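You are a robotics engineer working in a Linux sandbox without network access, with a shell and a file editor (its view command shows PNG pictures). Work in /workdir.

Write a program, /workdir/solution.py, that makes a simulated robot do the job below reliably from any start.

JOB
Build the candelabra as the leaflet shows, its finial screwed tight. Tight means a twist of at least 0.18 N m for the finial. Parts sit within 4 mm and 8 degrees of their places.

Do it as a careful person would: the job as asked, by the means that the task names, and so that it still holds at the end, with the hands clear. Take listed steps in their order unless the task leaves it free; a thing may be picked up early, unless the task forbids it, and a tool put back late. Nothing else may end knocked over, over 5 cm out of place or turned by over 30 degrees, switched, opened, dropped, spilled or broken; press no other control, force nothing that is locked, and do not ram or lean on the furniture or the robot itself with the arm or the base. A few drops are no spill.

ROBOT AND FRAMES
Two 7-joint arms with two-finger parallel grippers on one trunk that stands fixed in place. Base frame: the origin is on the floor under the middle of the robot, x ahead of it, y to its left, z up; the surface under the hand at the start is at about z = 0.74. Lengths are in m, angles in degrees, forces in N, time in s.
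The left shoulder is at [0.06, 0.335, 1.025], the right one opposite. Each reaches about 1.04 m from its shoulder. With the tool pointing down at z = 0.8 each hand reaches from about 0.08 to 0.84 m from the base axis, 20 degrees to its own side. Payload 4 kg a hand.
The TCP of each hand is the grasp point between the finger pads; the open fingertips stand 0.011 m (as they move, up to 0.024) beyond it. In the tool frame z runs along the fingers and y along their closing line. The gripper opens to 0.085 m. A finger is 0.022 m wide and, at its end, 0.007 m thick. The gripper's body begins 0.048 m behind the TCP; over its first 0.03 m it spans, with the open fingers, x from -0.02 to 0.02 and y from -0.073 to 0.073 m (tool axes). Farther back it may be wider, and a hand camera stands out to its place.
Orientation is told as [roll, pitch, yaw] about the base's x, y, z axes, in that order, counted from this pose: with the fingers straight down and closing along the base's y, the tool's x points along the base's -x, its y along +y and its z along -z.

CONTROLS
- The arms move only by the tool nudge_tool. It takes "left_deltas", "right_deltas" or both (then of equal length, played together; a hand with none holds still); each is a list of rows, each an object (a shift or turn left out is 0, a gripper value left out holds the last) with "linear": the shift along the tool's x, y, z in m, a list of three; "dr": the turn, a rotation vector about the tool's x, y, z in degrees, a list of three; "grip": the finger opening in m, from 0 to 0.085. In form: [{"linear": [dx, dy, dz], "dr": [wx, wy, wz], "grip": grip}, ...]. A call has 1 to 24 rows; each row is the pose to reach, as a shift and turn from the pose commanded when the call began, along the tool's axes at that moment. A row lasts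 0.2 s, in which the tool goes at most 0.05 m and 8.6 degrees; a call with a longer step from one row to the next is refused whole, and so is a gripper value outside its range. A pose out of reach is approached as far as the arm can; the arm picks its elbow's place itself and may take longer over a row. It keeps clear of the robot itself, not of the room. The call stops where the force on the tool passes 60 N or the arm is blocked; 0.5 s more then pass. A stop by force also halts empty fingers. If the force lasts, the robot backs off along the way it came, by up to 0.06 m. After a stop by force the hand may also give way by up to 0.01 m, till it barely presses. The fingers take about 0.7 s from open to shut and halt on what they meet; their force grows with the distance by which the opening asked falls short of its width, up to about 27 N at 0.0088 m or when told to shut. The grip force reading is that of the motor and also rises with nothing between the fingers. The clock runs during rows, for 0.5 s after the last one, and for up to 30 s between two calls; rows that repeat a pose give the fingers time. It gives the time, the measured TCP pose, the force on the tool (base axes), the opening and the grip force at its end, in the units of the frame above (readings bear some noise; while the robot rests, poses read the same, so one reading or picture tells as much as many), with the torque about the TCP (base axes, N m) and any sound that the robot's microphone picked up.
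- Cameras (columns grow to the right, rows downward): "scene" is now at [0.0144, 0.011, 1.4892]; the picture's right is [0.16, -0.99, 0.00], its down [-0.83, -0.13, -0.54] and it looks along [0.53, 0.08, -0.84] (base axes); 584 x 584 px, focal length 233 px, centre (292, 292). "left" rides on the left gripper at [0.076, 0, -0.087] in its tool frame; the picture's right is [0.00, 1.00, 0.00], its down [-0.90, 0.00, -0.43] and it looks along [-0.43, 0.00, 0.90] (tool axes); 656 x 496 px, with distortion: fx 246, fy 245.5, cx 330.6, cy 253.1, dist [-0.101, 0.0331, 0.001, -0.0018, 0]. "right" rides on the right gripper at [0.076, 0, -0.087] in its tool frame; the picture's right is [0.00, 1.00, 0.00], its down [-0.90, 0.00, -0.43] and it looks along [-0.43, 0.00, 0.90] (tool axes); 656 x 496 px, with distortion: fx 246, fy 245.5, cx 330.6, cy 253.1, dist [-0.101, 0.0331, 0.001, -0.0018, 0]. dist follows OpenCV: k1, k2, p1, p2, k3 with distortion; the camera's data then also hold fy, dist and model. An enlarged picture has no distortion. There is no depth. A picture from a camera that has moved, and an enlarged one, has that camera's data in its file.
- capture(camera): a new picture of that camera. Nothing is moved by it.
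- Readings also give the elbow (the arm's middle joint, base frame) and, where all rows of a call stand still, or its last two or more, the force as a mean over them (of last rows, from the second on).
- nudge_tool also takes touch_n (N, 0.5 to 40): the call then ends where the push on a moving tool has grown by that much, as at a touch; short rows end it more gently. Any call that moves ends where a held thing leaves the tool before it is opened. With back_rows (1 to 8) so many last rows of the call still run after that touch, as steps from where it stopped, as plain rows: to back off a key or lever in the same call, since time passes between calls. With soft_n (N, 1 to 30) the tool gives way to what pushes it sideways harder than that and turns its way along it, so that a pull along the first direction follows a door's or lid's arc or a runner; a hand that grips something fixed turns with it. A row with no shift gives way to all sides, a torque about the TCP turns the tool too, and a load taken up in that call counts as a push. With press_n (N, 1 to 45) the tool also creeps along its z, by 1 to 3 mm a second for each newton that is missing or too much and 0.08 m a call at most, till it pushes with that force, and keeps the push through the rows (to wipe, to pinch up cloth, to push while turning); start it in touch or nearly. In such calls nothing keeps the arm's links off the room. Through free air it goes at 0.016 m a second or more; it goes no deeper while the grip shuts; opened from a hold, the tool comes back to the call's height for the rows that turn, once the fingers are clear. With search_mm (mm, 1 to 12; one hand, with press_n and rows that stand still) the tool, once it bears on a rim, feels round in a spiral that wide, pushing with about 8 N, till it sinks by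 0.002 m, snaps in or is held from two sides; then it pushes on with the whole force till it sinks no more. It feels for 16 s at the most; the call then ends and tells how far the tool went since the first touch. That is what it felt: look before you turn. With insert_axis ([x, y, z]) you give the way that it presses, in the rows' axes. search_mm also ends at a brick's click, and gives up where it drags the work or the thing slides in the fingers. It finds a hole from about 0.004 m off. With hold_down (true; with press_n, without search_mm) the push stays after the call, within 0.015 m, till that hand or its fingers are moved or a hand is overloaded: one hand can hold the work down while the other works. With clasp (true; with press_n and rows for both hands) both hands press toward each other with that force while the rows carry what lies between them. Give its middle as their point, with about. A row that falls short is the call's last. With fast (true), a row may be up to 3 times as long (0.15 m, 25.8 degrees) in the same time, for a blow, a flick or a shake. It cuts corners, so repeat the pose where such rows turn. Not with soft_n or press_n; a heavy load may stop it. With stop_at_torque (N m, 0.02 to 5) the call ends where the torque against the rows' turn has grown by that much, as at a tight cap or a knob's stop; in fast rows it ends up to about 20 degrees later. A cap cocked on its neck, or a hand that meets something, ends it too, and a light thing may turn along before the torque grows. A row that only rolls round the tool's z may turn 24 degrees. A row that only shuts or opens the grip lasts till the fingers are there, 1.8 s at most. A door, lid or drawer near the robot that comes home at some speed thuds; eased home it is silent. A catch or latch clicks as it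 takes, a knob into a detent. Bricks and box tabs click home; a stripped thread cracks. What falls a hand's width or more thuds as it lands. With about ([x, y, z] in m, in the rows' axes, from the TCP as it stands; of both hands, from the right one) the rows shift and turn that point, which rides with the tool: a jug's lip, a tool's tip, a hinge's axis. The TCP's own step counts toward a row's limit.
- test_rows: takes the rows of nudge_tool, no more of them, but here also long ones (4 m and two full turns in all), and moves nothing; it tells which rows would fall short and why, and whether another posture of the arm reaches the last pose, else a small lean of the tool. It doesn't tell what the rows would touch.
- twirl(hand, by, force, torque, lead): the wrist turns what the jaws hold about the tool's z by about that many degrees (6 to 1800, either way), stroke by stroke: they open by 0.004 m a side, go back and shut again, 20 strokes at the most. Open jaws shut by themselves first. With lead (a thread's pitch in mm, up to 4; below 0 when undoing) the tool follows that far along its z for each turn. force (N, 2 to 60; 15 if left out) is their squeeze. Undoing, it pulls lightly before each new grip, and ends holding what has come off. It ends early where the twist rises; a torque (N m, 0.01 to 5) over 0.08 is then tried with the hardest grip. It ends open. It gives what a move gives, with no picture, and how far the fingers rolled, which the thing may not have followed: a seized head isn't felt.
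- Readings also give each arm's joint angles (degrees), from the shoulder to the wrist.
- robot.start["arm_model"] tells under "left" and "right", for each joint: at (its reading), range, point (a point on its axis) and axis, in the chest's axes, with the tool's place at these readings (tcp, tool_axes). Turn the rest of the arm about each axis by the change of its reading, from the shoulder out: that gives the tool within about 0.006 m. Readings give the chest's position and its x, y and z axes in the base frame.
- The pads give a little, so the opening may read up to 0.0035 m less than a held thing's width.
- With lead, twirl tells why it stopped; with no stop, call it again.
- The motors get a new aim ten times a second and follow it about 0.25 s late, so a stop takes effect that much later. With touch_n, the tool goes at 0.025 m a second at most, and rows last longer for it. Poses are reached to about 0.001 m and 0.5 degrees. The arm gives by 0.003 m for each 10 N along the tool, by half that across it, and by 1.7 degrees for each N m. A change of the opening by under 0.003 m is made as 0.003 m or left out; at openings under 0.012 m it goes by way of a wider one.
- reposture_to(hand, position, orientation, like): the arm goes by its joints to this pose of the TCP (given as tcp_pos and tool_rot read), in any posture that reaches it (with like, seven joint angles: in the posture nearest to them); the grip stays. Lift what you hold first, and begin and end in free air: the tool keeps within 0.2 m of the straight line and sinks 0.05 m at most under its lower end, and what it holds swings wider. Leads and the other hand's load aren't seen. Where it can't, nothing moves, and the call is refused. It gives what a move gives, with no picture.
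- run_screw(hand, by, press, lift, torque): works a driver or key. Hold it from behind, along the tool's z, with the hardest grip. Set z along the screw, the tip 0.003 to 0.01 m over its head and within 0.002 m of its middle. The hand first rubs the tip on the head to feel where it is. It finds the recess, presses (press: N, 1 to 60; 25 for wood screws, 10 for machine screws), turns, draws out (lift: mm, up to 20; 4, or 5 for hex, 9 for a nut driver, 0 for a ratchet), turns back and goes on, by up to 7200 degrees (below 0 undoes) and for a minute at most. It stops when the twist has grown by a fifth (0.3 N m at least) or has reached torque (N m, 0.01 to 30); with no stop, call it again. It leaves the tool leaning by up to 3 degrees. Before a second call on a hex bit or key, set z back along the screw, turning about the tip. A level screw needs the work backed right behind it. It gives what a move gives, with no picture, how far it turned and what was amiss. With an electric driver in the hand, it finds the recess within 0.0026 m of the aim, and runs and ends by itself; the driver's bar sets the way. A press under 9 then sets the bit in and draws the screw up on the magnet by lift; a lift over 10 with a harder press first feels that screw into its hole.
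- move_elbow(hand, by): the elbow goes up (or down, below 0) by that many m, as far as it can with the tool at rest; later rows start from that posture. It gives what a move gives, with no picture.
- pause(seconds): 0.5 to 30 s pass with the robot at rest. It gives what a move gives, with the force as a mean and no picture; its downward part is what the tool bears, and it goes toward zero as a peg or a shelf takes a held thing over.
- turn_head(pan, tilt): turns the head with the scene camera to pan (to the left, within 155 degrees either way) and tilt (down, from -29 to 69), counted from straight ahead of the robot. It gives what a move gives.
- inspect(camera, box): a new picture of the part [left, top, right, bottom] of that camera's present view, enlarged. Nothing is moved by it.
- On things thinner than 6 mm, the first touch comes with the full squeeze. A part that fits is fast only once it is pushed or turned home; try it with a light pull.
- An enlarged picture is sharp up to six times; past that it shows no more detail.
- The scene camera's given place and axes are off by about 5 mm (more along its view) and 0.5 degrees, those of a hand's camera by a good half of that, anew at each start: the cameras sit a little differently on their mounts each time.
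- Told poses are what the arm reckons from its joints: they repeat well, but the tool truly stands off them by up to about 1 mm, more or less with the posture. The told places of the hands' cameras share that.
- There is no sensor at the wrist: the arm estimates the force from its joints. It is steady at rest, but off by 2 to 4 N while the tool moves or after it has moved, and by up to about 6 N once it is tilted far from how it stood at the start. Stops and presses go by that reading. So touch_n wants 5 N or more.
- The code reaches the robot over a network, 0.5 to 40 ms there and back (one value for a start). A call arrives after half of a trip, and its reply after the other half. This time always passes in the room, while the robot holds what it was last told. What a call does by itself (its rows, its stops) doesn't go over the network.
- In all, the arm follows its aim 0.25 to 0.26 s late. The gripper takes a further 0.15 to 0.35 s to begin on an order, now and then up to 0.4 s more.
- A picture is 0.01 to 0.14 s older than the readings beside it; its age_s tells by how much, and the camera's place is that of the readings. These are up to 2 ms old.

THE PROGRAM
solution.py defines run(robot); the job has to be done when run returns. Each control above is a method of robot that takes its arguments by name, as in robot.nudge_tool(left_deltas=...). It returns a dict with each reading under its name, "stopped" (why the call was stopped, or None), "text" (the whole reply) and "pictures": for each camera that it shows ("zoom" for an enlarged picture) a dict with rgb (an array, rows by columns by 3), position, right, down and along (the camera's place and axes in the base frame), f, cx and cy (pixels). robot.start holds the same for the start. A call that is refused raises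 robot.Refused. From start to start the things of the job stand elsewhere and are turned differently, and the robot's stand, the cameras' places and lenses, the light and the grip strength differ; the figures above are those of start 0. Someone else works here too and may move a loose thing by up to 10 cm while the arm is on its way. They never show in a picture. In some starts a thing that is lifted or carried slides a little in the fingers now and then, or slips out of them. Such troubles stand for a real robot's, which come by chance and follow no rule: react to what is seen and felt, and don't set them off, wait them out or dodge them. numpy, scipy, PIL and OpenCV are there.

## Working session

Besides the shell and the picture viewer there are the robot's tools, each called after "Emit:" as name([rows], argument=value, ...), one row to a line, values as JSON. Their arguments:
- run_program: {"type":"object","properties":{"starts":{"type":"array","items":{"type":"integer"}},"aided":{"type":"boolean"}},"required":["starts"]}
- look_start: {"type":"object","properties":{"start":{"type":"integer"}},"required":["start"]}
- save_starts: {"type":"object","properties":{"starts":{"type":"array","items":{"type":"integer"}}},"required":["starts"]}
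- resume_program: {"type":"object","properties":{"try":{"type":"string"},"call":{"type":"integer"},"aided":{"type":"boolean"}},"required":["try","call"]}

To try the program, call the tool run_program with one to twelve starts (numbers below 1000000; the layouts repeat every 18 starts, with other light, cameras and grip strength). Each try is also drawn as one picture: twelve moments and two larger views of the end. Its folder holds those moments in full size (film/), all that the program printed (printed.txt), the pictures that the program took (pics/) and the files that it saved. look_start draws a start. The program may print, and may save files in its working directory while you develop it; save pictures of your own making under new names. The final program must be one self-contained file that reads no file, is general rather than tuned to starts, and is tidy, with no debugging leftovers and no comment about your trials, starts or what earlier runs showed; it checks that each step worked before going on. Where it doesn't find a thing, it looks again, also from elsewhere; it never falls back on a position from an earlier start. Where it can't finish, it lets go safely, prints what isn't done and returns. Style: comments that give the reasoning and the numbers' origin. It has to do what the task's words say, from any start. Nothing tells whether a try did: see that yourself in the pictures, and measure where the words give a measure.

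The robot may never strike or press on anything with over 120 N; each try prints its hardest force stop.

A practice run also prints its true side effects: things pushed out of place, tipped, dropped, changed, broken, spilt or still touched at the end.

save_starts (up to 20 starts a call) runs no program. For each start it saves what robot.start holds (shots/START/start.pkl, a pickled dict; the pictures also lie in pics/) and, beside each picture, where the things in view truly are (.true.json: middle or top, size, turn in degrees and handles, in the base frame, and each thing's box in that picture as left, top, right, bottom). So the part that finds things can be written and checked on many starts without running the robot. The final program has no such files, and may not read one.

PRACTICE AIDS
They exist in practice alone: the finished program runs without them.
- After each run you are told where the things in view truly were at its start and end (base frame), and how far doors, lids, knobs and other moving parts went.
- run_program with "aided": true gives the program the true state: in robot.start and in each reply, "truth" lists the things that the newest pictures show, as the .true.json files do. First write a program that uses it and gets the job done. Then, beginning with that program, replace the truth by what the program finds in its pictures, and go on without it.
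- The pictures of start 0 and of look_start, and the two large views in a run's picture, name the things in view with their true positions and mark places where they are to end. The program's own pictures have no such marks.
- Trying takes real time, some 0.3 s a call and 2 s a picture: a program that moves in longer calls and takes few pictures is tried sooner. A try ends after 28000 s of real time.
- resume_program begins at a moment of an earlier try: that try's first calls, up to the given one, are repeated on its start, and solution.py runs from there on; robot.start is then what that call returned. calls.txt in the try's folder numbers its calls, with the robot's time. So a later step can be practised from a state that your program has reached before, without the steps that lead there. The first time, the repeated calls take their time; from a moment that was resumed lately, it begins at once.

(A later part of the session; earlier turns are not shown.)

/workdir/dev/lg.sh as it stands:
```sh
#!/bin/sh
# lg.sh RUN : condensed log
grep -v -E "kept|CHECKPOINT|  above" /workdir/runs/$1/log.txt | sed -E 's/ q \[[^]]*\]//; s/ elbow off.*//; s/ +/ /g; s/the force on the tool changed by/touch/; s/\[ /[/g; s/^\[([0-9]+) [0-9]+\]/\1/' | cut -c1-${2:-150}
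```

```bash
cd /workdir; cat dev/src/30_vision.py dev/src/40_search.py
```

```text
# ---------------------------------------------------------------- fitting shapes to pictures

def step(value, at, width):
    return np.clip((value - at) / width + 0.5, 0, 1)


def disc(radius):
    size = 2 * max(1, int(round(radius))) + 1
    return cv2.getStructuringElement(cv2.MORPH_ELLIPSE, (size, size))


def sample(image, pixels):
    pixels = np.asarray(pixels, np.float32)
    return cv2.remap(image, pixels[..., 0], pixels[..., 1], cv2.INTER_LINEAR, borderMode=cv2.BORDER_REPLICATE)


def camera_pose(picture):
    axes = np.array([picture[k] for k in ("right", "down", "along")]).T
    return pose(picture["position"], Rotation.from_matrix(axes).as_matrix())


class View:
    """An enlarged picture with its camera's pose T and what is known to stand in its way."""

    def __init__(self, picture, correction, tool=None, opening=None):
        self.told = camera_pose(picture)
        self.T = self.told @ correction
        self.f = picture["f"]
        self.centre = np.array([picture["cx"], picture["cy"]]) - 0.5  # pixel middles lie at +0.5
        self.rgb = cv2.GaussianBlur(picture["rgb"].astype(np.float32), (0, 0), 0.8)
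        self.level = cv2.GaussianBlur(self.rgb, (0, 0), 3) + 8
        self.size = np.array(self.rgb.shape[1::-1])
        self.tool, self.opening = tool, opening

    def project(self, seen):
        """Pixels of points given in the camera's frame."""
        return self.f * seen[..., :2] / np.maximum(seen[..., 2:], 0.01) + self.centre

    def on_plane(self, pixels, height):
        """Where the rays through pixels meet a level plane."""
        flat = (np.asarray(pixels) - self.centre) / self.f
        rays = flat @ self.T[:3, :2].T + self.T[:3, 2]
        return self.T[:3, 3] + rays * (height - self.T[2, 3]) / np.minimum(rays[..., 2:], -0.1)

    def shows(self, seen, margin=3):
        """Which points (camera frame) lie in the picture and not behind the camera's own gripper."""
        pixels = self.project(seen)
        inside = np.all((pixels > margin) & (pixels < self.size - 1 - margin), axis=-1)
        if self.tool is not None:
            mount = inverse(self.tool) @ self.T
            rays = seen @ mount[:3, :3].T + 1e-9
            for low, high in finger_boxes(self.opening):
                a, b = (low - mount[:3, 3]) / rays, (high - mount[:3, 3]) / rays
                enter, leave = np.minimum(a, b).max(-1), np.maximum(a, b).min(-1)
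                inside &= ~((enter < leave) & (enter < 0.99) & (leave > 0))
        return inside

    def edge_strength(self, pixels, normals, offsets):
        """How strongly (0 to 1) the colour changes across lines, at offsets along their normals."""
        tangents = normals[:, ::-1] * (1, -1)
        grid = pixels[:, None] + offsets[:, None] * normals[:, None]
        ahead, behind = (sum(sample(self.rgb, grid + side * normals[:, None] + t * tangents[:, None])
                             for t in (-1.5, 0, 1.5)) for side in (1, -1))
        change = (ahead - behind) / 3 / sample(self.level, grid)
        red, green, blue = change.transpose(2, 0, 1)
        # Hue counts double: shadows and gleams change the brightness but hardly the hue.
        size = np.sqrt((red - green) ** 2 + (green - blue) ** 2 + (0.5 * change.mean(-1)) ** 2)
        return size / (size + 0.08)


def contour(shape, T, others=None):
    """The edge pieces that show of a shape at T (camera frame), with their outward directions.

    Returns their indices, the unit directions in the picture, and which lie on the outline.
    """
    sight = unit(shape.points - inverse(T)[:3, 3])
    a, b = np.sum(shape.left * sight, axis=1) < 0, np.sum(shape.right * sight, axis=1) < 0
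    index = np.flatnonzero((a != b) | (shape.crease & a))
    seen = apply(T, shape.points[index])
    seen[:, 2] = np.maximum(seen[:, 2], 0.01)
    flat = seen[:, :2] / seen[:, 2:]

    def in_picture(direction):
        direction = direction @ T[:3, :3].T
        return direction[:, :2] - flat * direction[:, 2:]

    run = in_picture(shape.tangents[index])
    normals = unit(run[:, ::-1] * (1, -1))
    normals *= np.sign(np.sum(normals * in_picture(shape.left[index] + shape.right[index]), axis=1))[:, None]

    # A coarse depth picture of the skin tells which pieces are hidden.
    cell = 1.3 * shape.pitch / seen[:, 2].min()
    corner = flat.min(0) - 4 * cell
    size = ((flat.max(0) - corner) / cell).astype(int) + 5

    def depths(points):
        points = points[points[:, 2] > 0.01]
        cells = np.floor((points[:, :2] / points[:, 2:] - corner) / cell).astype(int)
        keep = np.all((cells >= 0) & (cells < size), axis=1)
        depth = np.full(size[0] * size[1], 9.0)
        np.minimum.at(depth, cells[keep] @ (size[1], 1), points[keep, 2])
        return depth.reshape(size)

    own = depths(apply(T, shape.skin))
    here = tuple(((flat - corner) / cell).astype(int).T)
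    beside = tuple(((flat - corner) / cell + 1.6 * normals).astype(int).T)
    keep = cv2.dilate(own, np.ones((3, 3)))[here] > seen[:, 2] - 1.5 * shape.pitch
    keep &= np.linalg.norm(run, axis=1) > 0.3  # an edge seen end-on has no direction
    if others is not None and len(others):
        # The nearer a thing stands to the camera, the wider apart its points fall.
        spacing = 1 + int(np.clip(1.8 * MM / np.percentile(others[:, 2], 2) / cell, 1, 5))
        keep &= cv2.erode(depths(others), np.ones((spacing, spacing)))[here] > seen[:, 2] - 3 * MM
    outline = (a != b)[index] & (own[beside] > 8)
    return index[keep], normals[keep], outline[keep]


def match(shape, view, T, others, window):
    """Pair the edges of a shape at T (camera frame) with the picture's edges within a window (m)."""
    index, normals, _ = contour(shape, T, others)
    seen = apply(T, shape.points[index])
    keep = view.shows(seen)
    index, normals, seen = index[keep], normals[keep], seen[keep]
    if len(index) < 8:
        return None
    pixels = view.project(seen)
    reach = max(window * view.f / np.median(seen[:, 2]), 2.0)
    stride = 0.5 if reach < 6 else 1.0
    offsets = np.arange(-np.ceil(reach / stride), np.ceil(reach / stride) + 1) * stride
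    strength = view.edge_strength(pixels, normals, offsets)
    before, middle, after = strength[:, :-2], strength[:, 1:-1], strength[:, 2:]
    peak = (middle >= before) & (middle > after)
    # Below 0.2 a peak is the camera's grain.
    merit = peak * np.maximum(middle - 0.2, 0) * np.exp(-0.5 * (offsets[1:-1] / (0.6 * reach)) ** 2)
    best = np.arange(len(index)), merit.argmax(1)
    bend = np.minimum(before[best] - 2 * middle[best] + after[best], -1e-6)
    offset = offsets[1:-1][best[1]] + stride * np.clip(0.5 * (before[best] - after[best]) / bend, -0.5, 0.5)
    trust = np.minimum(merit[best] / 0.2, 1)
    return dict(index=index, normals=normals, goal=pixels + offset[:, None] * normals, trust=trust,
                metres=seen[:, 2] / view.f, offset=offset, reach=reach)


def fit(shape, views, place, sigma, x=None, others=None, windows=(5, 3.5, 2.5, 1.5, 1, 0.6, 0.6)):
    """Find the parameters x at which a shape's edges lie on those of the pictures.

    place(x) gives the shape's pose in each view's camera frame; sigma is how far x may be from
    zero. Returns x and the share of the visible edges that found a partner close by.
    """
    x = np.zeros(len(sigma)) if x is None else np.array(x, float)
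    others = others or [None] * len(views)
    for window in windows:
        pairs = [match(shape, v, T, o, window * MM) for v, T, o in zip(views, place(x), others)]
        found = [m for m in pairs if m]
        if not found:
            return x, 0.0

        def misfit(x):
            return np.concatenate([
                np.sum((v.project(apply(T, shape.points[m["index"]])) - m["goal"]) * m["normals"], axis=1) * m["metres"]
                for v, T, m in zip(views, place(x), pairs) if m])

        lengths = np.concatenate([shape.lengths[m["index"]] for m in found])
        trust = np.concatenate([m["trust"] for m in found])
        scale = np.concatenate([0.3 * m["reach"] * m["metres"] for m in found])
        error = misfit(x)
        slope = np.array([misfit(x + d) - error for d in np.diag(sigma) * 0.01]).T * 100
        move = np.zeros(len(x))
        for _ in range(4):
            # Every 5 mm of edge counts as one measurement; far partners count for little.
            weight = trust * lengths / (5 * MM) / (scale ** 2 + (error + slope @ move) ** 2)
            move = -np.linalg.solve(slope.T * weight @ slope + np.eye(len(x)), slope.T * weight @ error + x / sigma)
        x += move * sigma
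    close = np.exp(-0.5 * ((error + slope @ move) / scale) ** 2)
    return x, float(lengths @ (trust * close) / lengths.sum())


def fit_pose(shape, views, guess, sigma, frame=None, others=None, tries=0, enough=1.0):
    """The pose of a shape near a guess, and the quality of the fit (0 to 1).

    sigma applies in `frame`, by default level axes through the shape's middle. If the fit from
    the guess isn't good enough, up to `tries` more are started round it.
    """
    frame = pose(apply(guess, shape.centre)) if frame is None else frame
    cameras = [inverse(v.T) for v in views]
    hiders = None if others is None else [apply(C, others) for C in cameras]

    def place(x):
        T = nudged(guess, x, frame)
        return [C @ T for C in cameras]

    x, quality = fit(shape, views, place, sigma, None, hiders)
    random = np.random.default_rng(0)
    for _ in range(tries):
        if quality >= enough:
            break
        start = random.normal(size=6) * sigma
        x, quality = max((x, quality), fit(shape, views, place, sigma, start, hiders), key=lambda f: f[1])
    return nudged(guess, x, frame), quality


# ---------------------------------------------------------------- searching pictures for things

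BLACK = 14  # sRGB's offset of 0.055: with it added, a change of exposure is one factor on all values


def mosaic(tiles):
    """One picture from equally enlarged parts of one view, their exposures evened out."""
    corners = -np.array([(t["cy"], t["cx"]) for t in tiles])
    origin = corners.min(0)
    corners = np.round(corners - origin).astype(int)
    height, width = tiles[0]["rgb"].shape[:2]
    whole = np.zeros((*(corners.max(0) + (height, width)), 3), np.float32)
    for tile, (top, left) in zip(tiles, corners):
        part, new = whole[top:top + height, left:left + width], tile["rgb"].astype(np.float32) + BLACK
        shared = (part[..., 0] > 0) & (new[..., 0] < 240)
        part[:] = new * (np.median(part[shared, 0] / new[shared, 0]) if shared.any() else 1)
    return dict(tiles[0], rgb=np.maximum(whole - BLACK, 0), cy=-origin[0], cx=-origin[1])


def colour_maps(view):
    """How much (0 to 1) each pixel looks like each stuff.

    Logarithms of colour ratios, counted from those of the red table, depend neither on the light
    nor on the camera's cast. As (yellow, pale): table (0, 0), wood (0.35, 0.3), white (0.1, 0.5),
    brass (0.52 and more, 0.35), and brass that mirrors the table (0.45, -0.35).
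    """
    red, green, blue = np.log(view.rgb + BLACK).transpose(2, 0, 1)
    yellow, pale = green - blue, green - red
    table = (abs(yellow) < 0.2) & (abs(pale + 0.55) < 0.22)
    if table.mean() < 0.02:
        table = pale <= np.percentile(pale, 2)
    yellow, pale, light = (c - np.median(c[table]) for c in (yellow, pale, green))
    white = step(pale, 0.38, 0.1) * step(-yellow, -0.28, 0.1) * step(light, 0.3, 0.2)
    brass = np.max([step(yellow + pale, 0.77, 0.1) * step(yellow, 0.25, 0.1), step(yellow, 0.48, 0.1),
                    step(yellow - 1.2 * pale, 0.3, 0.15) * step(yellow, 0.16, 0.1)], axis=0)
    wood = step(yellow, 0.23, 0.1) * (1 - brass) * (1 - white)
    solid = np.maximum(step(yellow, 0.19, 0.18), white)
    # Cut glass hardly tints the table behind it, but its facets break it up into specks. So do
    # the edges of all opaque things, which are therefore left out.
    fine = 1.5 * MM * view.f / (view.T[2, 3] - TABLE)
    specks = cv2.GaussianBlur(sum(abs(c - cv2.GaussianBlur(c, (0, 0), fine)) for c in (light, pale)), (0, 0), fine)
    opaque = np.maximum(cv2.morphologyEx(step(pale, 0.35, 0.1), cv2.MORPH_OPEN, disc(2 * fine)),
                        cv2.morphologyEx(step(yellow, 0.2, 0.1), cv2.MORPH_OPEN, disc(fine / 2)))
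    glass = step(specks - np.median(specks[table]), 0.02, 0.04) * (1 - cv2.dilate(opaque, disc(3 * fine)))
    maps = dict(brass=np.maximum(brass, white * step(light, 0.7, 0.3)), gilt=solid, white=white, wood=wood,
                glass=glass, table=(1 - solid) * step(-pale, -0.2, 0.1))
    return {name: m.astype(np.float32) for name, m in maps.items()}


def resting(shape, up, yaw, xy=(0, 0)):
    """The pose of a shape that lies on the table with its middle over xy and its own direction `up` on top."""
    R = rot(Z, yaw) @ swing(up, Z)
    middle = R @ shape.centre
    return pose((xy[0] - middle[0], xy[1] - middle[1], TABLE - (shape.cloud @ R[2]).min()), R)


class Finder:
    """Searches one view for things. What is found is struck out, so that it isn't taken for another."""

    def __init__(self, view):
        self.view, self.maps = view, colour_maps(view)
        self.known = np.zeros_like(self.maps["table"])
        self.seen_from = inverse(view.T)
        self.small = {}

    def pixels(self, points):
        return self.view.project(apply(self.seen_from, points))

    def scale(self, point):
        """Pixels to the metre there."""
        return self.view.f / max(apply(self.seen_from, point)[2], 0.01)

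    def table_outline(self):
        """The corners (x, y) of the largest stretch of bare table."""
        bare = cv2.morphologyEx((self.maps["table"] > 0.5).astype(np.uint8), cv2.MORPH_OPEN, disc(4))
        border = max(cv2.findContours(bare, cv2.RETR_EXTERNAL, cv2.CHAIN_APPROX_SIMPLE)[0], key=cv2.contourArea)
        return cv2.convexHull(self.view.on_plane(border[:, 0], TABLE)[:, :2].astype(np.float32))

    def stencil(self, shape, T, shrink):
        """A shape's silhouette in the picture shrunk by a factor, and the place of its first pixel."""
        pixels = (self.pixels(apply(T, shape.skin)) + 0.5) / shrink - 0.5
        corner = np.floor(pixels.min(0)).astype(int) - 4
        fine = np.round((pixels - corner) * 2 + 0.5).astype(int)
        mask = np.zeros(2 * (fine.max(0)[::-1] // 2 + 5), np.float32)
        mask[fine[:, 1], fine[:, 0]] = 1
        mask = cv2.morphologyEx(mask, cv2.MORPH_CLOSE, np.ones((3, 3)))
        return cv2.resize(mask, None, fx=0.5, fy=0.5, interpolation=cv2.INTER_AREA), corner

    @staticmethod
    def weights(mask):
        """Positive inside a silhouette and negative just outside it; a perfect match sums to 1."""
        rim = mask - cv2.GaussianBlur(mask, (0, 0), 1.8)
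        return 0.7 * rim / np.sum(rim * mask) + 0.3 * mask / np.sum(mask ** 2)

    def shrunk(self, shape, point):
        """The map of a shape's stuff at about 1.5 of its pitches to the pixel, and the factor it is shrunk by."""
        shrink = max(1, int(round(1.5 * shape.pitch * self.scale(point))))
        if (shape.stuff, shrink) not in self.small:
            whole = self.maps[shape.stuff] * (1 - self.known)
            small = cv2.resize(whole, None, fx=1 / shrink, fy=1 / shrink, interpolation=cv2.INTER_AREA)
            self.small[shape.stuff, shrink] = small
        return self.small[shape.stuff, shrink], shrink

    def scores(self, shape, T, reach=0):
        """How well the colours agree with a shape at T and at shifts of up to `reach` small pixels."""
        small, shrink = self.shrunk(shape, apply(T, shape.centre))
        mask, corner = self.stencil(shape, T, shrink)
        shift = np.float32([[1, 0, reach - corner[0]], [0, 1, reach - corner[1]]])
        part = cv2.warpAffine(small, shift, tuple(np.array(mask.shape[::-1]) + 2 * reach), flags=cv2.INTER_NEAREST,
                              borderMode=cv2.BORDER_REPLICATE)
        return cv2.matchTemplate(part, self.weights(mask), cv2.TM_CCORR)

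    def strike(self, shape, T):
        points = apply(T, shape.cloud)
        if not self.view.shows(apply(self.seen_from, points)).any():
            return
        mask = np.zeros(self.known.shape, np.uint8)
        radius = int(np.ceil(2 * shape.pitch * self.scale(points.mean(0))))
        for u, v in np.round(np.clip(self.pixels(points), -9999, 9999)).astype(int):
            cv2.circle(mask, (int(u), int(v)), radius, 1, -1)
        if shape.stuff == "wood":  # parts may lie on it
            self.maps["wood"] *= 1 - mask
        else:
            self.known = np.maximum(self.known, mask)
        self.small = {}

    def slide(self, shape, T, metres):
        """Shift a pose over the table to where the colours agree best; returns (score, pose)."""
        middle = apply(T, shape.centre)
        shrink = self.shrunk(shape, middle)[1]
        reach = int(np.ceil(metres * self.scale(middle) / shrink))
        _, score, _, best = cv2.minMaxLoc(self.scores(shape, T, reach))
        there = self.view.on_plane(self.pixels(middle) + (np.array(best) - reach) * shrink, middle[2])
        return score, shifted(T, there - middle)

    def candidates(self, shape, table, number):
        """The best matches of a shape's resting poses, tried square by square of the table."""
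        side = max(0.1, shape.radius)
        low, high = table.min((0, 1)), table.max((0, 1))
        found = []
        for xy in itertools.product(*(np.arange(a + side / 2, b + side / 2, side) for a, b in zip(low, high))):
            point = np.r_[xy, TABLE + shape.centre[2]]
            if not self.view.shows(apply(self.seen_from, point), -0.5 * side * self.scale(point)):
                continue
            small, shrink = self.shrunk(shape, point)
            u, v = np.round(self.pixels(point) / shrink).astype(int)
            near = int((0.6 * side + 0.5 * shape.radius) * self.scale(point) / shrink)
            area = self.stencil(shape, resting(shape, Z, 0, xy), shrink)[0].sum()
            if small[max(v - near, 0):max(v + near, 0), max(u - near, 0):max(u + near, 0)].sum() > 0.2 * area:
                found += [self.slide(shape, resting(shape, up, yaw, xy), 0.6 * side)
                          for up, yaws in shape.rests for yaw in yaws]
        chosen = []
        for score, T in sorted(found, key=lambda f: -f[0]):
            marks = apply(T, shape.marks)
            if (score > 0.15 and len(chosen) < number
                    and all(cv2.pointPolygonTest(table, tuple(m[:2]), True) > -0.01 for m in marks)
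                    and all(np.abs(marks - other).max() > 0.2 * shape.radius for _, other in chosen)):
                chosen.append((T, marks))
        return [T for T, _ in chosen]

    def refine(self, shape, T):
        """Fit a rough pose, first by colour in the perspective of its own place, then by edges."""
        for degrees in (6, 3):
            turned = [turn(Z, d, apply(T, shape.centre)) @ T for d in (0, -degrees, degrees)]
            T = max((self.slide(shape, t, 0.2 * shape.radius) for t in turned), key=lambda f: f[0])[1]
        return fit_pose(shape, [self.view], T, shape.unrest)

    def merit(self, shape, T, quality):
        return quality * float(self.scores(shape, T, 1).max())

    def find(self, shape, count, table):
        """Up to `count` things of a shape as (pose, merit). Clear ones are struck out before dim ones are sought."""
        found = []
        for least in (0.3, 0.2, 0.08):
            if len(found) == count:
                break
            fits = [self.refine(shape, T) for T in self.candidates(shape, table, 4 + shape.choices * (count - len(found)))]
            while fits and len(found) < count:
                merits = [self.merit(shape, *f) for f in fits]
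                best = int(np.argmax(merits))
                if merits[best] < least:
                    break
                found.append((fits.pop(best)[0], merits[best]))
                self.strike(shape, found[-1][0])
        return found
```

```bash
cd /workdir; cat dev/src/50_hand.py
```

```text
# ---------------------------------------------------------------- moving a hand

class Trouble(Exception):
    """A step didn't go as planned; the state of the work has to be looked at anew."""


def between(A, B, share):
    turned = Rotation.from_rotvec(share * rotation_vector(A[:3, :3].T @ B[:3, :3]), degrees=True)
    return pose(A[:3, 3] + share * (B[:3, 3] - A[:3, 3]), A[:3, :3] @ turned.as_matrix())


def apart(A, B):
    """The distance and the angle between two poses."""
    return np.linalg.norm(A[:3, 3] - B[:3, 3]), np.linalg.norm(rotation_vector(A[:3, :3].T @ B[:3, :3]))


def steps(path, metres, degrees):
    """Evenly spaced poses along a path, without its first one."""
    lengths = [max(np.divide(apart(A, B), (metres, degrees))) for A, B in zip(path, path[1:])]
    marks = np.r_[0, np.cumsum(lengths)]
    places = np.interp(np.linspace(0, marks[-1], max(2, 1 + int(np.ceil(marks[-1]))))[1:], marks, range(len(path)))
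    legs = np.minimum(places.astype(int), len(path) - 2)
    return [between(path[i], path[i + 1], place - i) for i, place in zip(legs, places)]


def backed(T, distance):
    return shifted(T, -distance * T[:3, 2])


HOVER = 0.09  # from this far back along the tool the hand's camera sees a part past the fingers


class Hand:
    """One arm with its gripper and camera."""

    # The links, from the robot's arm model: upper arm, forearm, wrist to TCP.
    UPPER, FORE, WRIST = 0.4208, 0.3144, 0.3095
    NEAREST, FARTHEST = 0.27, 0.718  # shoulder to wrist, with the elbow bent by 140 and 25 degrees
    PARKED = [-68, 27, 0, 59, 0, 94, 0]  # the joints' angles at the parking pose

    def __init__(self, robot, readings, side):
        self.robot, self.readings, self.side = robot, readings, side
        self.sign = 1 if side == "left" else -1
        self.shoulder = np.array([0.06, 0.335 * self.sign, 1.025])
        # High at its own side, the arm is out of the head camera's view of the table.
        self.park = self.compose(np.array([0.25, 0.8 * self.sign, 1.12]), -Z, 0)
        self.correction = np.eye(4)
        self.lens = robot.capture(camera=side)["pictures"][side]
        self.mount = inverse(self.tool) @ camera_pose(self.lens)
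        self.held = self.hold = None  # the thing in the fingers and its pose in the tool frame
        self.grip = None              # the grip that it was taken with

    @property
    def tool(self):
        angles = Rotation.from_euler("xyz", self.readings[self.side + "_tool_rot"], degrees=True)
        return pose(self.readings[self.side + "_tcp_pos"], angles.as_matrix() @ DOWN)

    @property
    def opening(self):
        return float(np.clip(self.readings[self.side + "_gripper_width"], 0, FULL))

    @property
    def joints(self):
        return self.readings[self.side + "_joint angles"]

    def call(self, control, **arguments):
        try:
            reply = getattr(self.robot, control)(**arguments)
        except self.robot.Refused as refusal:
            raise Trouble(f"{control} was refused: {refusal}") from refusal
        self.readings.update(reply)
        if self.held:
            self.held.T = self.tool @ self.hold
        return reply

    def nudge(self, rows, **options):
        """Returns why the robot stopped, if it did."""
        return self.call("nudge_tool", **{self.side + "_deltas": rows}, **options)["stopped"]

    def links(self, position, z):
        """Shoulder-to-wrist distance, elbow, wrist, and the elbow's outward direction, with the elbow up."""
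        wrist = position - self.WRIST * z
        span = np.linalg.norm(wrist - self.shoulder, axis=-1, keepdims=True)
        out = (wrist - self.shoulder) / span
        lean = Z + 0.05 * self.sign * Y
        up = unit(lean - (out @ lean)[..., None] * out)
        ahead = np.minimum((span ** 2 + self.UPPER ** 2 - self.FORE ** 2) / (2 * span), self.UPPER)
        return span[..., 0], self.shoulder + ahead * out + np.sqrt(self.UPPER ** 2 - ahead ** 2) * up, wrist, up

    def roll(self, T):
        """The last joint's angle for tool poses: 0 with the camera on the side away from the elbow."""
        _, elbow, wrist, _ = self.links(T[..., :3, 3], T[..., :3, 2])
        forearm = np.einsum("...ij,...i->...j", T[..., :3, :3], wrist - elbow)
        return np.degrees(np.arctan2(forearm[..., 1], forearm[..., 0]))

    def compose(self, position, z, roll):
        """The tool pose with this position, direction and last joint's angle."""
        _, elbow, wrist, _ = self.links(position, z)
        y = rot(z, -roll) @ unit(np.cross(z, wrist - elbow))
        return pose(position, np.c_[np.cross(y, z), y, z])

    def strain(self, T):
        """How awkward tool poses are for the arm: 0 is easy, infinite is out of its range."""
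        z = T[..., :3, 2]
        span, elbow, wrist, up = self.links(T[..., :3, 3], z)
        forearm = unit(wrist - elbow)
        bend = np.degrees(np.arccos(np.clip(np.sum(forearm * z, axis=-1), -1, 1)))
        hinges = np.sum(unit(np.cross(up, forearm)) * unit(np.cross(forearm, z)), axis=-1)
        twist = np.degrees(np.arccos(np.clip(hinges, -1, 1)))
        tilt = np.degrees(np.arccos(np.clip(-z[..., 2], -1, 1)))
        stoop = np.degrees(np.arcsin(np.sum(unit(elbow - self.shoulder) * unit((wrist - self.shoulder) * (1, 1, 0)), axis=-1)))
        across = np.linalg.norm(wrist - self.shoulder * (1, -1, 1), axis=-1)
        # Each goes from 0 where it begins to matter to 1 at its limit. The joints end at 117 degrees
        # (bend) and 175 (roll). A straight wrist is singular, and so is an upright upper arm. The
        # wrist needs room to draw back without meeting the trunk or the other shoulder.
        shares = np.clip([(span - 0.68) / (self.FARTHEST - 0.68), (0.33 - span) / (0.33 - self.NEAREST),
                          (bend - 95) / 16, (40 - bend) / 22, (twist - 55) / 35, (15 - stoop) / 25,
                          (abs(self.roll(T)) - 110) / 50, tilt / 63,
                          (0.24 - wrist[..., 0]) / 0.1, (0.36 - across) / 0.1], 0, None)
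        return np.where(shares.max(0) < 1, np.sum(shares ** 2, axis=0), np.inf)

    def strain_about(self, T, heights=0.05):
        """The worst strain of tool poses, of those above them, and of those drawn back from them."""
        above, back = T.copy(), T.copy()
        above[..., 2, 3] += heights
        back[..., :3, 3] -= 0.05 * T[..., :3, 2]
        return np.max([self.strain(t) for t in (T, above, back)], axis=0)

    def hover(self, T):
        """The pose from which a grip is approached and to which it is left: as far back as the arm allows."""
        return next((backed(T, d) for d in (HOVER, 0.07) if np.isfinite(self.strain(backed(T, d)))), backed(T, 0.05))

    def within_reach(self, position, z):
        """The position, drawn in toward the shoulder or pushed out from it if the arm needs that."""
        offset = position - self.WRIST * z - self.shoulder
        level = np.hypot(*offset[:2])
        limits = np.sqrt(np.maximum(np.array([self.NEAREST + 0.03, self.FARTHEST - 0.015]) ** 2 - offset[2] ** 2, 0.04))
        return position + (np.clip(level, *limits) - level) * unit(offset * (1, 1, 0))

    def route(self, A, B, height):
        """Poses from A to B by way of a height.

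        The wrist goes round the shoulder, not past it, where the arm would flip over. The last
        joint turns evenly, so it stays off its stop.
        """
        ends = []
        for T in (A, B):
            offset = T[:3, 3] - self.WRIST * T[:3, 2] - self.shoulder
            ends.append(np.r_[np.hypot(*offset[:2]), heading(offset), max(T[2, 3], height), self.roll(T), T[:3, 2]])
        if apart(A, self.tool)[1] < 0.01:  # near half a turn, only the joint's reading tells which way it is wound
            ends[0][3] -= 360 * round((self.sign * self.joints[6] + ends[0][3]) / 360)
        path = [A]
        for level, bearing, top, roll, *z in np.linspace(*ends, 2 + int(max(abs(ends[1] - ends[0]) / (0.05, 6, 0.05, 15, *[0.15] * 3)))):
            z = unit(z)
            position = np.r_[(self.shoulder + level * along(bearing) + self.WRIST * z)[:2], top]
            path.append(self.compose(self.within_reach(position, z), z, roll))
        return path + [B]

    def rows(self, poses):
        """The robot reads a row's turn literally, so past half a turn it has to go on counting."""
        start, turned, rows = inverse(self.tool), np.zeros(3), []
        for T in poses:
            least = rotation_vector(start @ T)
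            turned = min((least + whole * unit(least) for whole in (0, -360, 360)), key=lambda v: np.linalg.norm(v - turned))
            rows.append({"linear": (start @ T)[:3, 3].tolist(), "dr": turned.tolist()})
        return rows

    def play(self, poses, grip=None, **options):
        """One row for each pose; returns why the robot stopped, if it did."""
        for first in range(0, len(poses), 21):  # 21 rows of 8 degrees stay under half a turn
            lead = steps([self.tool, poses[first]], 0.048, 8.4)
            rows = self.rows(lead[:4] + poses[first + 1:first + 21])
            if len(lead) > 4:
                return "the arm fell short of its way"
            if grip is not None:
                rows[0]["grip"] = float(grip)
            if stopped := self.nudge(rows, **options):
                return stopped
        return None

    def move(self, path, pace=None, grip=None, **options):
        """Follow a path through free air, at so many metres a row or else with a row for each pose."""
        stopped = self.play(steps([self.tool, *path], pace, 8) if pace else path, grip, **options)
        distance, degrees = apart(self.tool, path[-1])
        # Rows count from the pose last commanded, which after a push may lie some mm off the measured one.
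        if not stopped and distance < 0.015 and degrees < 8 and (distance > 3 * MM or degrees > 2):
            log("  correcting", np.round((self.tool - path[-1])[:3, 3] * 1e3, 1), round(degrees, 1))
            stopped = self.play([path[-1]], **options)
            distance, degrees = apart(self.tool, path[-1])
        if stopped or distance > 5 * MM or degrees > 3:
            log("  miss", np.round((self.tool - path[-1])[:3, 3] * 1e3, 1), round(degrees, 1), posture_text(self))
            raise Trouble(f"the {self.side} hand didn't arrive: {stopped or 'it fell short'}")

    def press(self, poses, direction, force):
        """Go through some poses while creeping on in a direction with a set force."""
        return self.nudge(self.rows(poses), press_n=force, insert_axis=(direction @ self.tool[:3, :3]).tolist())

    def set_fingers(self, opening):
        self.nudge([{"grip": float(opening)}])

    def grips(self, width):
        """Whether the shut fingers stand at a part's width. The pads give, so they read up to 3.5 mm too little."""
        return -4.5 * MM < self.opening - width < 3 * MM

    def can_follow(self, path):
        """The robot's own word on a path from where the tool is."""
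        metres, degrees = 0.1, 25
        while len(poses := steps([self.tool, *path], metres, degrees)) > 24:
            metres, degrees = 1.2 * metres, 1.2 * degrees
        try:
            reply = self.robot.test_rows(**{self.side + "_deltas": self.rows(poses)})
        except self.robot.Refused:
            return False
        if reply.get(self.side + " hand would fall short"): log("    why", self.side, len(poses), "(" + str(reply.get(self.side + " hand would fall short")).split("(", 1)[-1][:110].replace("(1 is at the shoulder)", ""))
        return not reply.get(self.side + " hand would fall short")

    def untangle(self):
        """The elbow drifts aside with every move, so it is raised again. A flipped or wound-up arm parks by its joints."""
        def elbow_astray():
            return np.linalg.norm(self.readings[self.side + "_elbow"] - self.links(self.tool[:3, 3], self.tool[:3, 2])[1])

        if elbow_astray() > 0.07:
            log("  ELBOW", posture_text(self))
            self.call("move_elbow", hand=self.side, by=0.3)
            log("     to", posture_text(self))
        if elbow_astray() > 0.15 or np.any(np.abs(self.joints) > (130, 126, 120, 145, 130, 117, 174)):
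            log("  UNTANGLE", posture_text(self))
            self.play(steps([self.tool, shifted(self.tool, Z * max(0.01, self.park[2, 3] - self.tool[2, 3]))], 0.03, 8))
            angles = Rotation.from_matrix(self.park[:3, :3] @ DOWN).as_euler("xyz", degrees=True)
            self.call("reposture_to", hand=self.side, position=self.park[:3, 3].tolist(), orientation=angles.tolist(),
                      like=self.PARKED)

    def look(self, points):
        """An enlarged picture that just holds some points."""
        self.call("pause", seconds=0.5)  # a picture is up to 0.14 s old, and the arm has only just come to rest
        seen = apply(inverse(self.tool @ self.mount @ self.correction), points)
        flat = np.clip(seen[:, :2] / np.maximum(seen[:, 2:], 0.02), -1.2, 1.2)
        square = np.sum(flat ** 2, axis=1, keepdims=True)
        k1, k2 = self.lens["dist"][:2]
        pixels = self.lens["f"] * flat * (1 + k1 * square + k2 * square ** 2) + (self.lens["cx"], self.lens["cy"])
        size = np.array(self.lens["rgb"].shape[1::-1])
        low = np.clip(pixels.min(0) - 12, 0, size - 60)
        high = np.clip(pixels.max(0) + 12, low + 50, size - 1)
        picture = self.robot.inspect(camera=self.side, box=[int(v) for v in (*low, *high)])["pictures"]["zoom"]
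        return View(picture, self.correction, self.tool, self.opening)
```

```bash
cd /workdir; cat dev/src/60_plan.py
```

```text
# ---------------------------------------------------------------- the things and their places

class Thing:
    def __init__(self, shape, T):
        self.shape, self.T = shape, T
        self.setbacks = 0  # how often it has failed to go in since it was taken

    @property
    def middle(self):
        return apply(self.T, self.shape.centre)

    @property
    def cloud(self):
        return apply(self.T, self.shape.cloud)

    @property
    def skin(self):
        return apply(self.T, self.shape.skin)

    @property
    def tilt(self):
        return angle(self.T[:3, 2], Z)


class Place:
    """Where a part belongs: at a fixed pose on the part of another place."""

    def __init__(self, shape, base, offset, entry):
        self.shape, self.base, self.offset = shape, base, offset
        self.entry = entry * MM  # how far above its seat the part first meets what it goes on or into
        self.part = None

    @property
    def T(self):
        return self.base.part.T @ self.offset


def places_of_the_leaflet():
    """All places in the leaflet's order; the heights follow from the parts' sizes."""
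    foot = Place(FOOT, None, None, 0)
    ball, hub, finial = (Place(shape, foot, pose(Z * height * MM), 148 - height)
                         for shape, height in ((BALL, 60), (HUB, 110), (FINIAL, 136)))
    arms = [Place(ARM, hub, turn(Z, 90 * k) @ pose(np.array([20.6, 0, 5.6]) * MM), 20.4) for k in range(4)]
    dishes = [Place(DISH, arm, pose(np.array([91, 0, 35.8]) * MM), 24.2) for arm in arms]
    candles = [Place(CANDLE, arm, pose(np.array([91, 0, 40]) * MM), 20) for arm in arms]
    return [foot, ball, hub, finial, *arms, *dishes, *candles]


# ---------------------------------------------------------------- grips

class Grip:
    """A way to hold a shape. `tool` is the tool's pose in the shape's frame.

    The pads close along y on a point that lies `depth` beyond the TCP. The tool comes from the
    shape's top, leaning about y by `pitch`; above 0 that puts the camera over the part.
    """

    def __init__(self, point, y, pitch, depth, width, cost, fine=True):
        z = rot(y, pitch) @ -Z if abs(y[2]) < 0.5 else rot(Z, pitch) @ X
        self.tool = pose(np.array(point) * MM - depth * MM * z, np.c_[np.cross(y, z), y, z])
        self.width, self.cost = width * MM, cost
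        self.fine = fine  # good enough to build the part in with


def on_axis(tool):
    """Whether a tool (in a round part's frame) can twirl it: within 3 degrees and 2 mm of its axis."""
    return angle(tool[:3, 2], -Z) < 3 and np.hypot(*tool[:2, 3]) < 2 * MM


def present_grip(hand):
    """The grip that a hand has on what it holds, after any sliding."""
    grip = copy.copy(hand.grip)
    grip.tool = inverse(hand.hold)
    grip.fine = on_axis(grip.tool) if hand.held.shape is FINIAL else grip.fine
    return grip


def grips_of(thing):
    """The grips worth trying on a thing as it lies, the deeper and straighter ones cheaper."""
    shape, standing = thing.shape, thing.tilt < 35
    level = heading(np.cross(thing.T[2, :3], Z))  # the closing line that is level on a lying part
    around = np.arange(15, 375, 30 if shape is BALL else 15) if standing else (level, level + 180)
    pitches = (0, 30, 45, -30) if standing else (45, -45, 33, -33, 57, -57, 90, -90)

    def round_grips(point, width, depths, azimuths=around, cost=0.0, fine=True):
        return [Grip(point, along(a), p, d, width, cost + 0.3 * k + 0.1 * (p < 0), fine)
                for a in azimuths for p in pitches for k, d in enumerate(depths)]

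    if shape is FOOT:
        return round_grips((0, 0, 120), 8, (8,))
    if shape is BALL:
        return round_grips((0, 0, 25), 49, (6, 12))
    if shape is HUB:
        return round_grips((0, 0, 15), 60, (7, 13, 18))
    if shape is DISH:
        return round_grips((0, 0, 14), 59, (9, 14, 18))
    if shape is CANDLE:
        return round_grips((0, 0, 85), 20, (6,) if standing else (17, 23))
    if shape is FINIAL:
        grips = round_grips((0, 0, 35), 26, (8,) if standing else (14, 20.5))
        for grip in grips:
            grip.fine = on_axis(grip.tool)
        down = heading(-thing.T[2, :3])  # held from end to end, it can only be laid down elsewhere
        return grips + [Grip((0, 0, 30), y, down + lean, depth, 60, 2, False) for y in (Z, -Z)
                        for lean in (0, 20, -20, 35, -35) for depth in (8, 13) if not standing]
    # An arm is built in by the top of its arch, with the peg toward the camera, which then sees the
    # socket. Lying, it is taken by its cup, which has to be closed on in the arm's plane.
    sides = (0, 180, 15, 165, -15, 195)
    cup = round_grips((91, 0, 50), 26.8, (17, 20), around if standing else sides, 1, False)
    arch = [Grip((23, 0, 45), y, p, d, 9.6, 0.3 * k, y is Y) for y in (Y, -Y)
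            for p in (0, 20, -20, 35, -35) for k, d in enumerate((8, 15))]
    return arch + cup if standing else cup


# ---------------------------------------------------------------- planning a pick and a placing

class Plan:
    """A hand takes a thing with a grip and sets it at a goal: a place, or a spot on the table."""

    def __init__(self, hand, thing, grip, rise, goal, place):
        self.hand, self.thing, self.grip, self.rise, self.goal, self.place = hand, thing, grip, rise, goal, place
        self.pick, self.put = thing.T @ grip.tool, goal @ grip.tool
        self.opening = self.release = None  # how wide the fingers stand before the pick and after the placing

    def lift(self, pick):
        """The way out from the pick: clear of any hole the part stands in, then back along the tool."""
        up = shifted(pick, self.rise)
        return [up, up if self.thing.shape is FOOT else backed(up, 0.04)]

    def over(self, put):
        """Where the part waits above its goal, off to the side so that the camera sees the goal."""
        if self.place is None:
            return shifted(put, 0.035 * Z)
        return shifted(put, Z * (self.place.entry + 0.022) - 0.04 * unit(put[:3, 0] * (1, 1, 0)))


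class Room:
    """All that a hand and its load must keep clear of."""

    def __init__(self, things):
        self.points = np.concatenate([t.cloud for t in things])
        self.tall = self.points[self.points[:, 2] > TABLE + 0.1]
        self.tree = cKDTree(self.points)

    def distance(self, points):
        """How near some points come to the things, up to 35 mm."""
        return self.tree.query(points, distance_upper_bound=0.035)[0].min(initial=0.035)

    def rise(self, thing):
        """The shift that takes a thing 7 mm clear of whatever it stands in, on or against."""
        up, heights = thing.T[:3, 2] if thing.tilt < 12 else Z, np.arange(0.008, 0.1, 0.004)
        return up * next((h for h in heights if self.distance(thing.cloud + up * h) > 7 * MM), heights[-1])

    def clearance(self, hand, T, opening, load=None):
        """The least distance of hand, forearm and load (points in the tool frame) from the things and the table."""
        boxes = hand_boxes(opening)
        least = min(headroom(boxes, T) + 2 * MM, gap(boxes, T, self.points))
        if load is not None:
            load = apply(T, load)
            least = min(least, self.distance(load) - 4 * MM, load[:, 2].min() - TABLE + 0.005)
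        # The forearm is 0.05 m in radius; as much again at the elbow, whose place the robot picks.
        _, elbow, wrist, _ = hand.links(T[:3, 3], T[:3, 2])
        share = np.clip((self.tall - wrist) @ (elbow - wrist) / hand.FORE ** 2, 0, 1)
        distance = np.linalg.norm(self.tall - wrist - share[:, None] * (elbow - wrist), axis=1)
        return (distance - 0.055 - 0.05 * share).min(initial=least)

    def along(self, hand, path, opening, load=None, enough=0.0):
        """The least clearance along a path; the search ends at the first that isn't enough."""
        least = 1
        for T in [path[0]] + steps(path, 0.015, 8):
            least = min(least, self.clearance(hand, T, opening, load))
            if least < enough:
                break
        return least

    def sidestep(self, hand, T, opening, load):
        """The nearest pose beside T from which the way up is free, if there is one."""
        least = min(0.012, self.clearance(hand, T, opening, load) - 2 * MM)
        for distance, bearing in [(0, 0), *itertools.product((0.04, 0.08, 0.12), range(0, 360, 45))]:
            S = shifted(T, distance * along(bearing))
            if (np.isfinite(hand.strain(S)) and self.along(hand, [S, shifted(S, 0.15 * Z)], opening, load, 0.018) > 0.018
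                    and self.along(hand, [T, S], opening, load, least) > least):
                return S
        return T

    def routes(self, hand, A, B, opening, load=None):
        """The free ways between two poses as rows: first the wide and low ones, last those round a corner.

        The arm follows 0.25 s late and cuts corners by about half a row, so narrow ways get short rows.
        """
        ends = [self.clearance(hand, T, opening, load) for T in (A, B)]
        for spare, widening, round_corners in ((0.025, 0.3, False), (0.012, 0.1, False), (0.012, 0, True)):
            out, back = (self.sidestep(hand, T, opening, load) if round_corners else T for T in (A, B))
            for height in np.arange(min(A[2, 3], B[2, 3]), TABLE + 0.46, 0.035):
                path = [A, *hand.route(out, back, height), B]
                if all(self.clearance(hand, T, opening, load)
                       > min(spare, *(end - 2 * MM + widening * apart(T, E)[0] for end, E in zip(ends, (A, B))))
                       for T in steps(path, 0.02, 10)):
                    yield steps(path, 1.8 * spare, 8)


def plans(hands, thing, goals, others, troubles=0):
    """The workable plans for a thing, the best first. Goals are (pose, place or None, cost).

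    After troubles the grips' costs are shuffled a little, so that what failed isn't simply repeated.
    """
    shape, room = thing.shape, Room(others)
    holders = [hand for hand in hands if hand.held is thing]
    grips = [present_grip(hand) for hand in holders] or grips_of(thing)
    grips = [g for g in grips if goals and (g.fine or goals[0][1] is None)]
    if not grips:
        return
    hands, rise = holders or hands, room.rise(thing)
    tools = np.array([g.tool for g in grips])
    picks, puts = thing.T @ tools, np.array([g[0] for g in goals]) @ tools[:, None]
    heights = np.array([0.035 if place is None else place.entry + 0.03 for _, place, _ in goals])
    random, costs = np.random.default_rng(troubles), []
    for hand in hands:
        # Turning and travelling cost time, and the hand that is at work already is the nearer one.
        rolls = hand.roll(picks)
        first = (hand.strain_about(picks) + [g.cost for g in grips] + min(troubles, 4) * 0.4 * random.random(len(grips))
                 + abs(rolls - hand.roll(hand.tool)) / 900 + np.linalg.norm(thing.middle - hand.tool[:3, 3]) / 2)
        first = np.zeros(1) if holders else first
        costs.append(first[:, None] + hand.strain_about(puts, heights) + [g[2] for g in goals]
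                     + abs(hand.roll(puts) - rolls[:, None]) / 900)
    costs = np.array(costs)
    checked = {}

    def freedom(plan, at, T, way, load):
        """The best opening for the fingers at a pose, and the clearance on the ways in and out."""
        key = (plan.hand.side, T is plan.goal, *np.round(at[:3].ravel(), 3))
        if key not in checked:
            width, own = plan.grip.width, apply(T, shape.cloud)
            best = (-1, 0)
            if gap(hand_boxes(width + 3 * MM), at, own) > 0:
                for spare in (0.018, 0.009):
                    opening = min(width + spare, FULL)
                    free = room.along(plan.hand, [at, backed(at, HOVER)], opening)
                    free = min(free, *(3 * MM + gap(hand_boxes(opening), backed(at, d), own) for d in (0, 0.015, 0.03)))
                    best = max(best, (free, opening), key=lambda b: min(b[0], 7 * MM))
                    if best[0] > 7 * MM or best[0] < -0.01:
                        break
            if best[0] > 0:
                best = min(best[0], room.along(plan.hand, [at, *way], width),
                           room.clearance(plan.hand, way[-1], width, load)), best[1]
            checked[key] = best
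        return checked[key]

    waiting = []
    for index in np.argsort(costs, axis=None)[:np.isfinite(costs).sum()]:
        while waiting and waiting[0][0] <= costs.flat[index]:
            yield heapq.heappop(waiting)[2]
        h, g, k = np.unravel_index(index, costs.shape)
        plan = Plan(hands[h], thing, grips[g], rise, *goals[k][:2])
        load = apply(inverse(plan.grip.tool), shape.cloud)
        at_pick, plan.opening = (1, None) if holders else freedom(plan, plan.pick, thing.T, plan.lift(plan.pick), load)
        if at_pick < 2.5 * MM:
            continue
        at_goal, plan.release = freedom(plan, plan.put, plan.goal, [shifted(plan.put, Z * heights[k]), plan.over(plan.put)], load)
        if at_goal >= 2.5 * MM:
            plan.cost = costs.flat[index] + sum(max(0, 1 - free / (7 * MM)) for free in (at_pick, at_goal))
            heapq.heappush(waiting, (plan.cost, index, plan))
    while waiting:
        yield heapq.heappop(waiting)[2]
```

```bash
cd /workdir; dev/lg.sh 020_start22 170 | grep -v -E "^[0-9]+ found|calibrate" | awk '{print}' | sed -n 1,260p | cut -c1-150 | grep -n -E "TROUBLE|SETBACK|SLID|UNTANGLE|ELBOW|miss|TWIRL|seated|ROCKED|PRESSED|foot still|base" | head -120
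```

```text
5:105 base foot [0.3 0.3 -0. ] 0.0 at [0.6198 -0.0309 0.74 ] q 0.68
6:105 ELBOW roll 91
13:123 base foot [-0.3 0.5 0. ] 0.0 at [0.6195 -0.0304 0.74 ] q 0.81
15:136 seated ball [-0.1 0.7 -0.3] 0.1 q 0.79
21:162 base foot [1.8 0.5 -0. ] 0.0 at [0.6213 -0.0298 0.74 ] q 0.75
23:171 seated hub [0.2 -0.2 -1.1] 0.4 q 0.71
41:258 base foot [0.2 -0.2 -0. ] 0.0 at [0.6214 -0.0301 0.74 ] q 0.82
43:323 TWIRL 890.0 None [0.6203 -0.0303 0.9244]
44:396 TWIRL 900.0 None [0.6204 -0.0305 0.9213]
45:458 TWIRL 553.0 the twist at the wrist rose to the torque asked for [0.6198 -0.0301 0.9193]
46:462 base hub [0.5 -0. -0. ] 0.0 at [0.6219 -0.0301 0.85 ] q 0.56
47:462 seated finial [-0.7 0. -1. ] 0.1 q 0.7
61:518 miss [0.4 0.1 0.5] 0.4 roll -38
62:518 TROUBLE the left hand didn't arrive: stopped in row 3 (left hand): the held thing left the tool; the commanded pose is now the measured one
63:530 foot still? [-0.5 -0.1 -0.5] 0.52
64:552 base foot [-0.8 0.1 -0. ] 0.0 at [0.6211 -0.03 0.74 ] q 0.83
65:552 base hub [1. -0.3 -0. ] 0.3 at [0.6221 -0.0303 0.85 ] q 0.6
66:552 seated finial [-0.7 0. -0.9] 0.4 q 0.71
79:605 ELBOW roll 138
86:635 base hub [-1.5 -0.3 -0. ] 0.0 at [0.6206 -0.0306 0.85 ] q 0.44
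88:641 ROCKED 0 [-0.5 -0.1 16.2]
89:645 ROCKED 0.0015 [-0.5 -0.2 16.2]
90:648 ROCKED 0.0025 [-0.4 -0.4 16.2]
91:648 SETBACK
93:650 ELBOW roll -0
96:654 base hub [0.2 -0.2 -0. ] 0.0 at [0.6209 -0.0308 0.85 ] q 0.48
98:663 seated arm [-0.6 -0.5 -1.5] 0.2 q 0.62
104:687 base hub [0.4 0.1 -0. ] 0.0 at [0.6213 -0.0306 0.85 ] q 0.48
106:696 seated arm [0.9 0.5 -1.7] 0.6 q 0.7
112:718 base hub [1.1 -0.1 -0. ] 0.0 at [0.6224 -0.0307 0.85 ] q 0.4
114:728 seated arm [-0.3 0.3 -2.1] 0.9 q 0.61
120:750 base hub [0.1 0.7 -0. ] 0.0 at [0.6225 -0.03 0.85 ] q 0.65
122:756 ROCKED 0 [-0.6 -0.9 19.1]
123:759 ROCKED 0.0015 [-0.4 -0.8 1.6]
124:763 seated arm [-0.3 -0.3 -0.9] 1.5 q 0.57
130:792 base arm [-2.4 -1.4 0.1] 0.4 at [0.6077 -0.0463 0.8544] q 0.51
132:802 seated dish [-0.4 -0.5 -0.4] 0.6 q 0.8
133:802 ELBOW roll -83
141:833 base arm [-0. -0.7 0.7] 0.7 at [0.6059 -0.0178 0.8546] q 0.65
143:841 seated dish [-0.5 0.3 0. ] 0.7 q 0.9
144:841 ELBOW roll 0
151:860 base arm [-0.5 0. 0. ] 0.8 at [0.6342 -0.0145 0.8555] q 0.57
153:868 seated dish [-0.2 -0.2 -1. ] 0.5 q 0.77
160:897 base arm [-2.5 -1. 0.3] 0.6 at [0.6351 -0.0436 0.8546] q 0.54
162:906 seated dish [0.5 -0.3 0.3] 0.3 q 0.84
168:924 base arm [-0.6 -0.6 0.3] 0.5 at [0.6054 -0.0185 0.8549] q 0.6
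170:933 seated candle [-0.3 0.5 1.1] 1.9 q 0.66
176:950 base arm [-0.8 -2.1 0.3] 1.3 at [0.6334 -0.0166 0.8558] q 0.43
178:962 seated candle [-0.2 1.6 0.5] 1.5 q 0.7
179:962 ELBOW roll 112
186:993 base arm [3. 0.5 -1.7] 2.1 at [0.638 -0.0432 0.8529] q 0.51
188:1003 seated candle [1.3 0.8 0.3] 2.6 q 0.26
189:1003 TROUBLE the candle doesn't sit in its place
191:1013 foot still? [-0.7 0.2 -0.5] 0.48
192:1032 base foot [-1. -0.3 -0. ] 0.0 at [0.6214 -0.0303 0.74 ] q 0.79
193:1032 base hub [0.9 -0.3 -0. ] 2.0 at [0.6224 -0.0306 0.85 ] q 0.74
194:1032 seated finial [-0.6 0.3 -1.7] 0.9 q 0.69
195:1032 seated arm [1.7 -0.7 -2.1] 1.0 q 0.6
196:1032 seated arm [0.3 2.4 -1.7] 1.5 q 0.69
197:1032 seated arm [-2.4 1.7 -1.1] 1.0 q 0.66
198:1032 seated arm [-1.5 -1.6 -1.6] 0.2 q 0.51
199:1032 seated dish [-0.3 -0.4 -0.2] 1.2 q 0.8
200:1032 seated dish [-0.1 0.4 -0.4] 2.1 q 0.83
201:1032 seated dish [-0.5 -0.6 -0.9] 1.7 q 0.85
202:1032 seated dish [-0.2 -0. -0.1] 0.2 q 0.66
203:1032 seated candle [1.6 1. -0.7] 2.3 q 0.69
204:1032 seated candle [-0.8 1.4 -0.7] 4.0 q 0.73
210:1057 base arm [-0.5 1.6 0.8] 1.2 at [0.6377 -0.0421 0.8546] q 0.39
213:1064 ROCKED 0 [5.5 -3.8 23.9]
214:1067 ROCKED 0.0015 [5.7 -3.4 19.3]
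215:1070 ROCKED 0.0025 [6.3 -3.3 18.9]
216:1070 SETBACK
219:1076 base arm [3.5 3.8 0.4] 2.4 at [0.6412 -0.0383 0.855 ] q 0.32
221:1083 ROCKED 0 [2. -0.1 20.3]
222:1086 ROCKED 0.0015 [2.8 -0.2 19. ]
223:1089 ROCKED 0.0025 [3.2 0.8 18.4]
224:1089 SETBACK
227:1093 base arm [4.6 1.3 -1.1] 2.3 at [0.6458 -0.037 0.8539] q 0.3
228:1093 TROUBLE the arm isn't where it was
230:1102 foot still? [-0.6 1.3 -0.5] 0.47
233:1133 base foot [-0.8 0.9 -0. ] 0.0 at [0.6215 -0.0297 0.74 ] q 0.76
234:1133 base hub [0.9 -0.3 -0. ] 1.5 at [0.6224 -0.03 0.85 ] q 0.75
235:1133 seated finial [-0.6 -0.2 0.1] 0.3 q 0.67
236:1133 seated arm [-2.3 -0.2 -0.8] 5.9 q 0.25
237:1133 seated arm [-1.5 -1.6 0.1] 8.8 q 0.31
238:1133 seated arm [2.6 0.2 -1. ] 7.2 q 0.32
239:1133 seated arm [2.1 3.2 -0.4] 6.2 q 0.27
243:1206 miss [1.6 -1.6 6.7] 0.7 roll -71
244:1206 TROUBLE the right hand didn't arrive: it fell short
245:1208 miss [506.6 594.5 -196.7] 42.9 roll -62
246:1208 TROUBLE the right hand didn't arrive: stopped in row 4 (right hand): the held thing left the tool; the commanded pose is now the measured one
247:1214 foot still? [-0.4 -1.1 0. ] 0.15
248:1256 base foot [-1.7 0.1 0. ] 0.0 at [0.6619 -0.008 0.74 ] q 0.78
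249:1256 base hub [0.5 0.1 0. ] 3.3 at [0.6624 -0.0079 0.85 ] q 0.51
250:1256 seated finial [-0.2 -0.3 -0.6] 0.4 q 0.66
251:1256 seated arm [-0.5 2.5 -0.4] 2.7 q 0.48
252:1256 seated arm [-3.1 -1.2 -1.1] 0.4 q 0.46
253:1256 seated arm [1.4 -3.2 -0.2] 0.7 q 0.59
256:1270 TROUBLE the arm isn't where it was
257:1270 ELBOW roll -98
259:1281 foot still? [1.1 0.1 -0.4] 0.56
```

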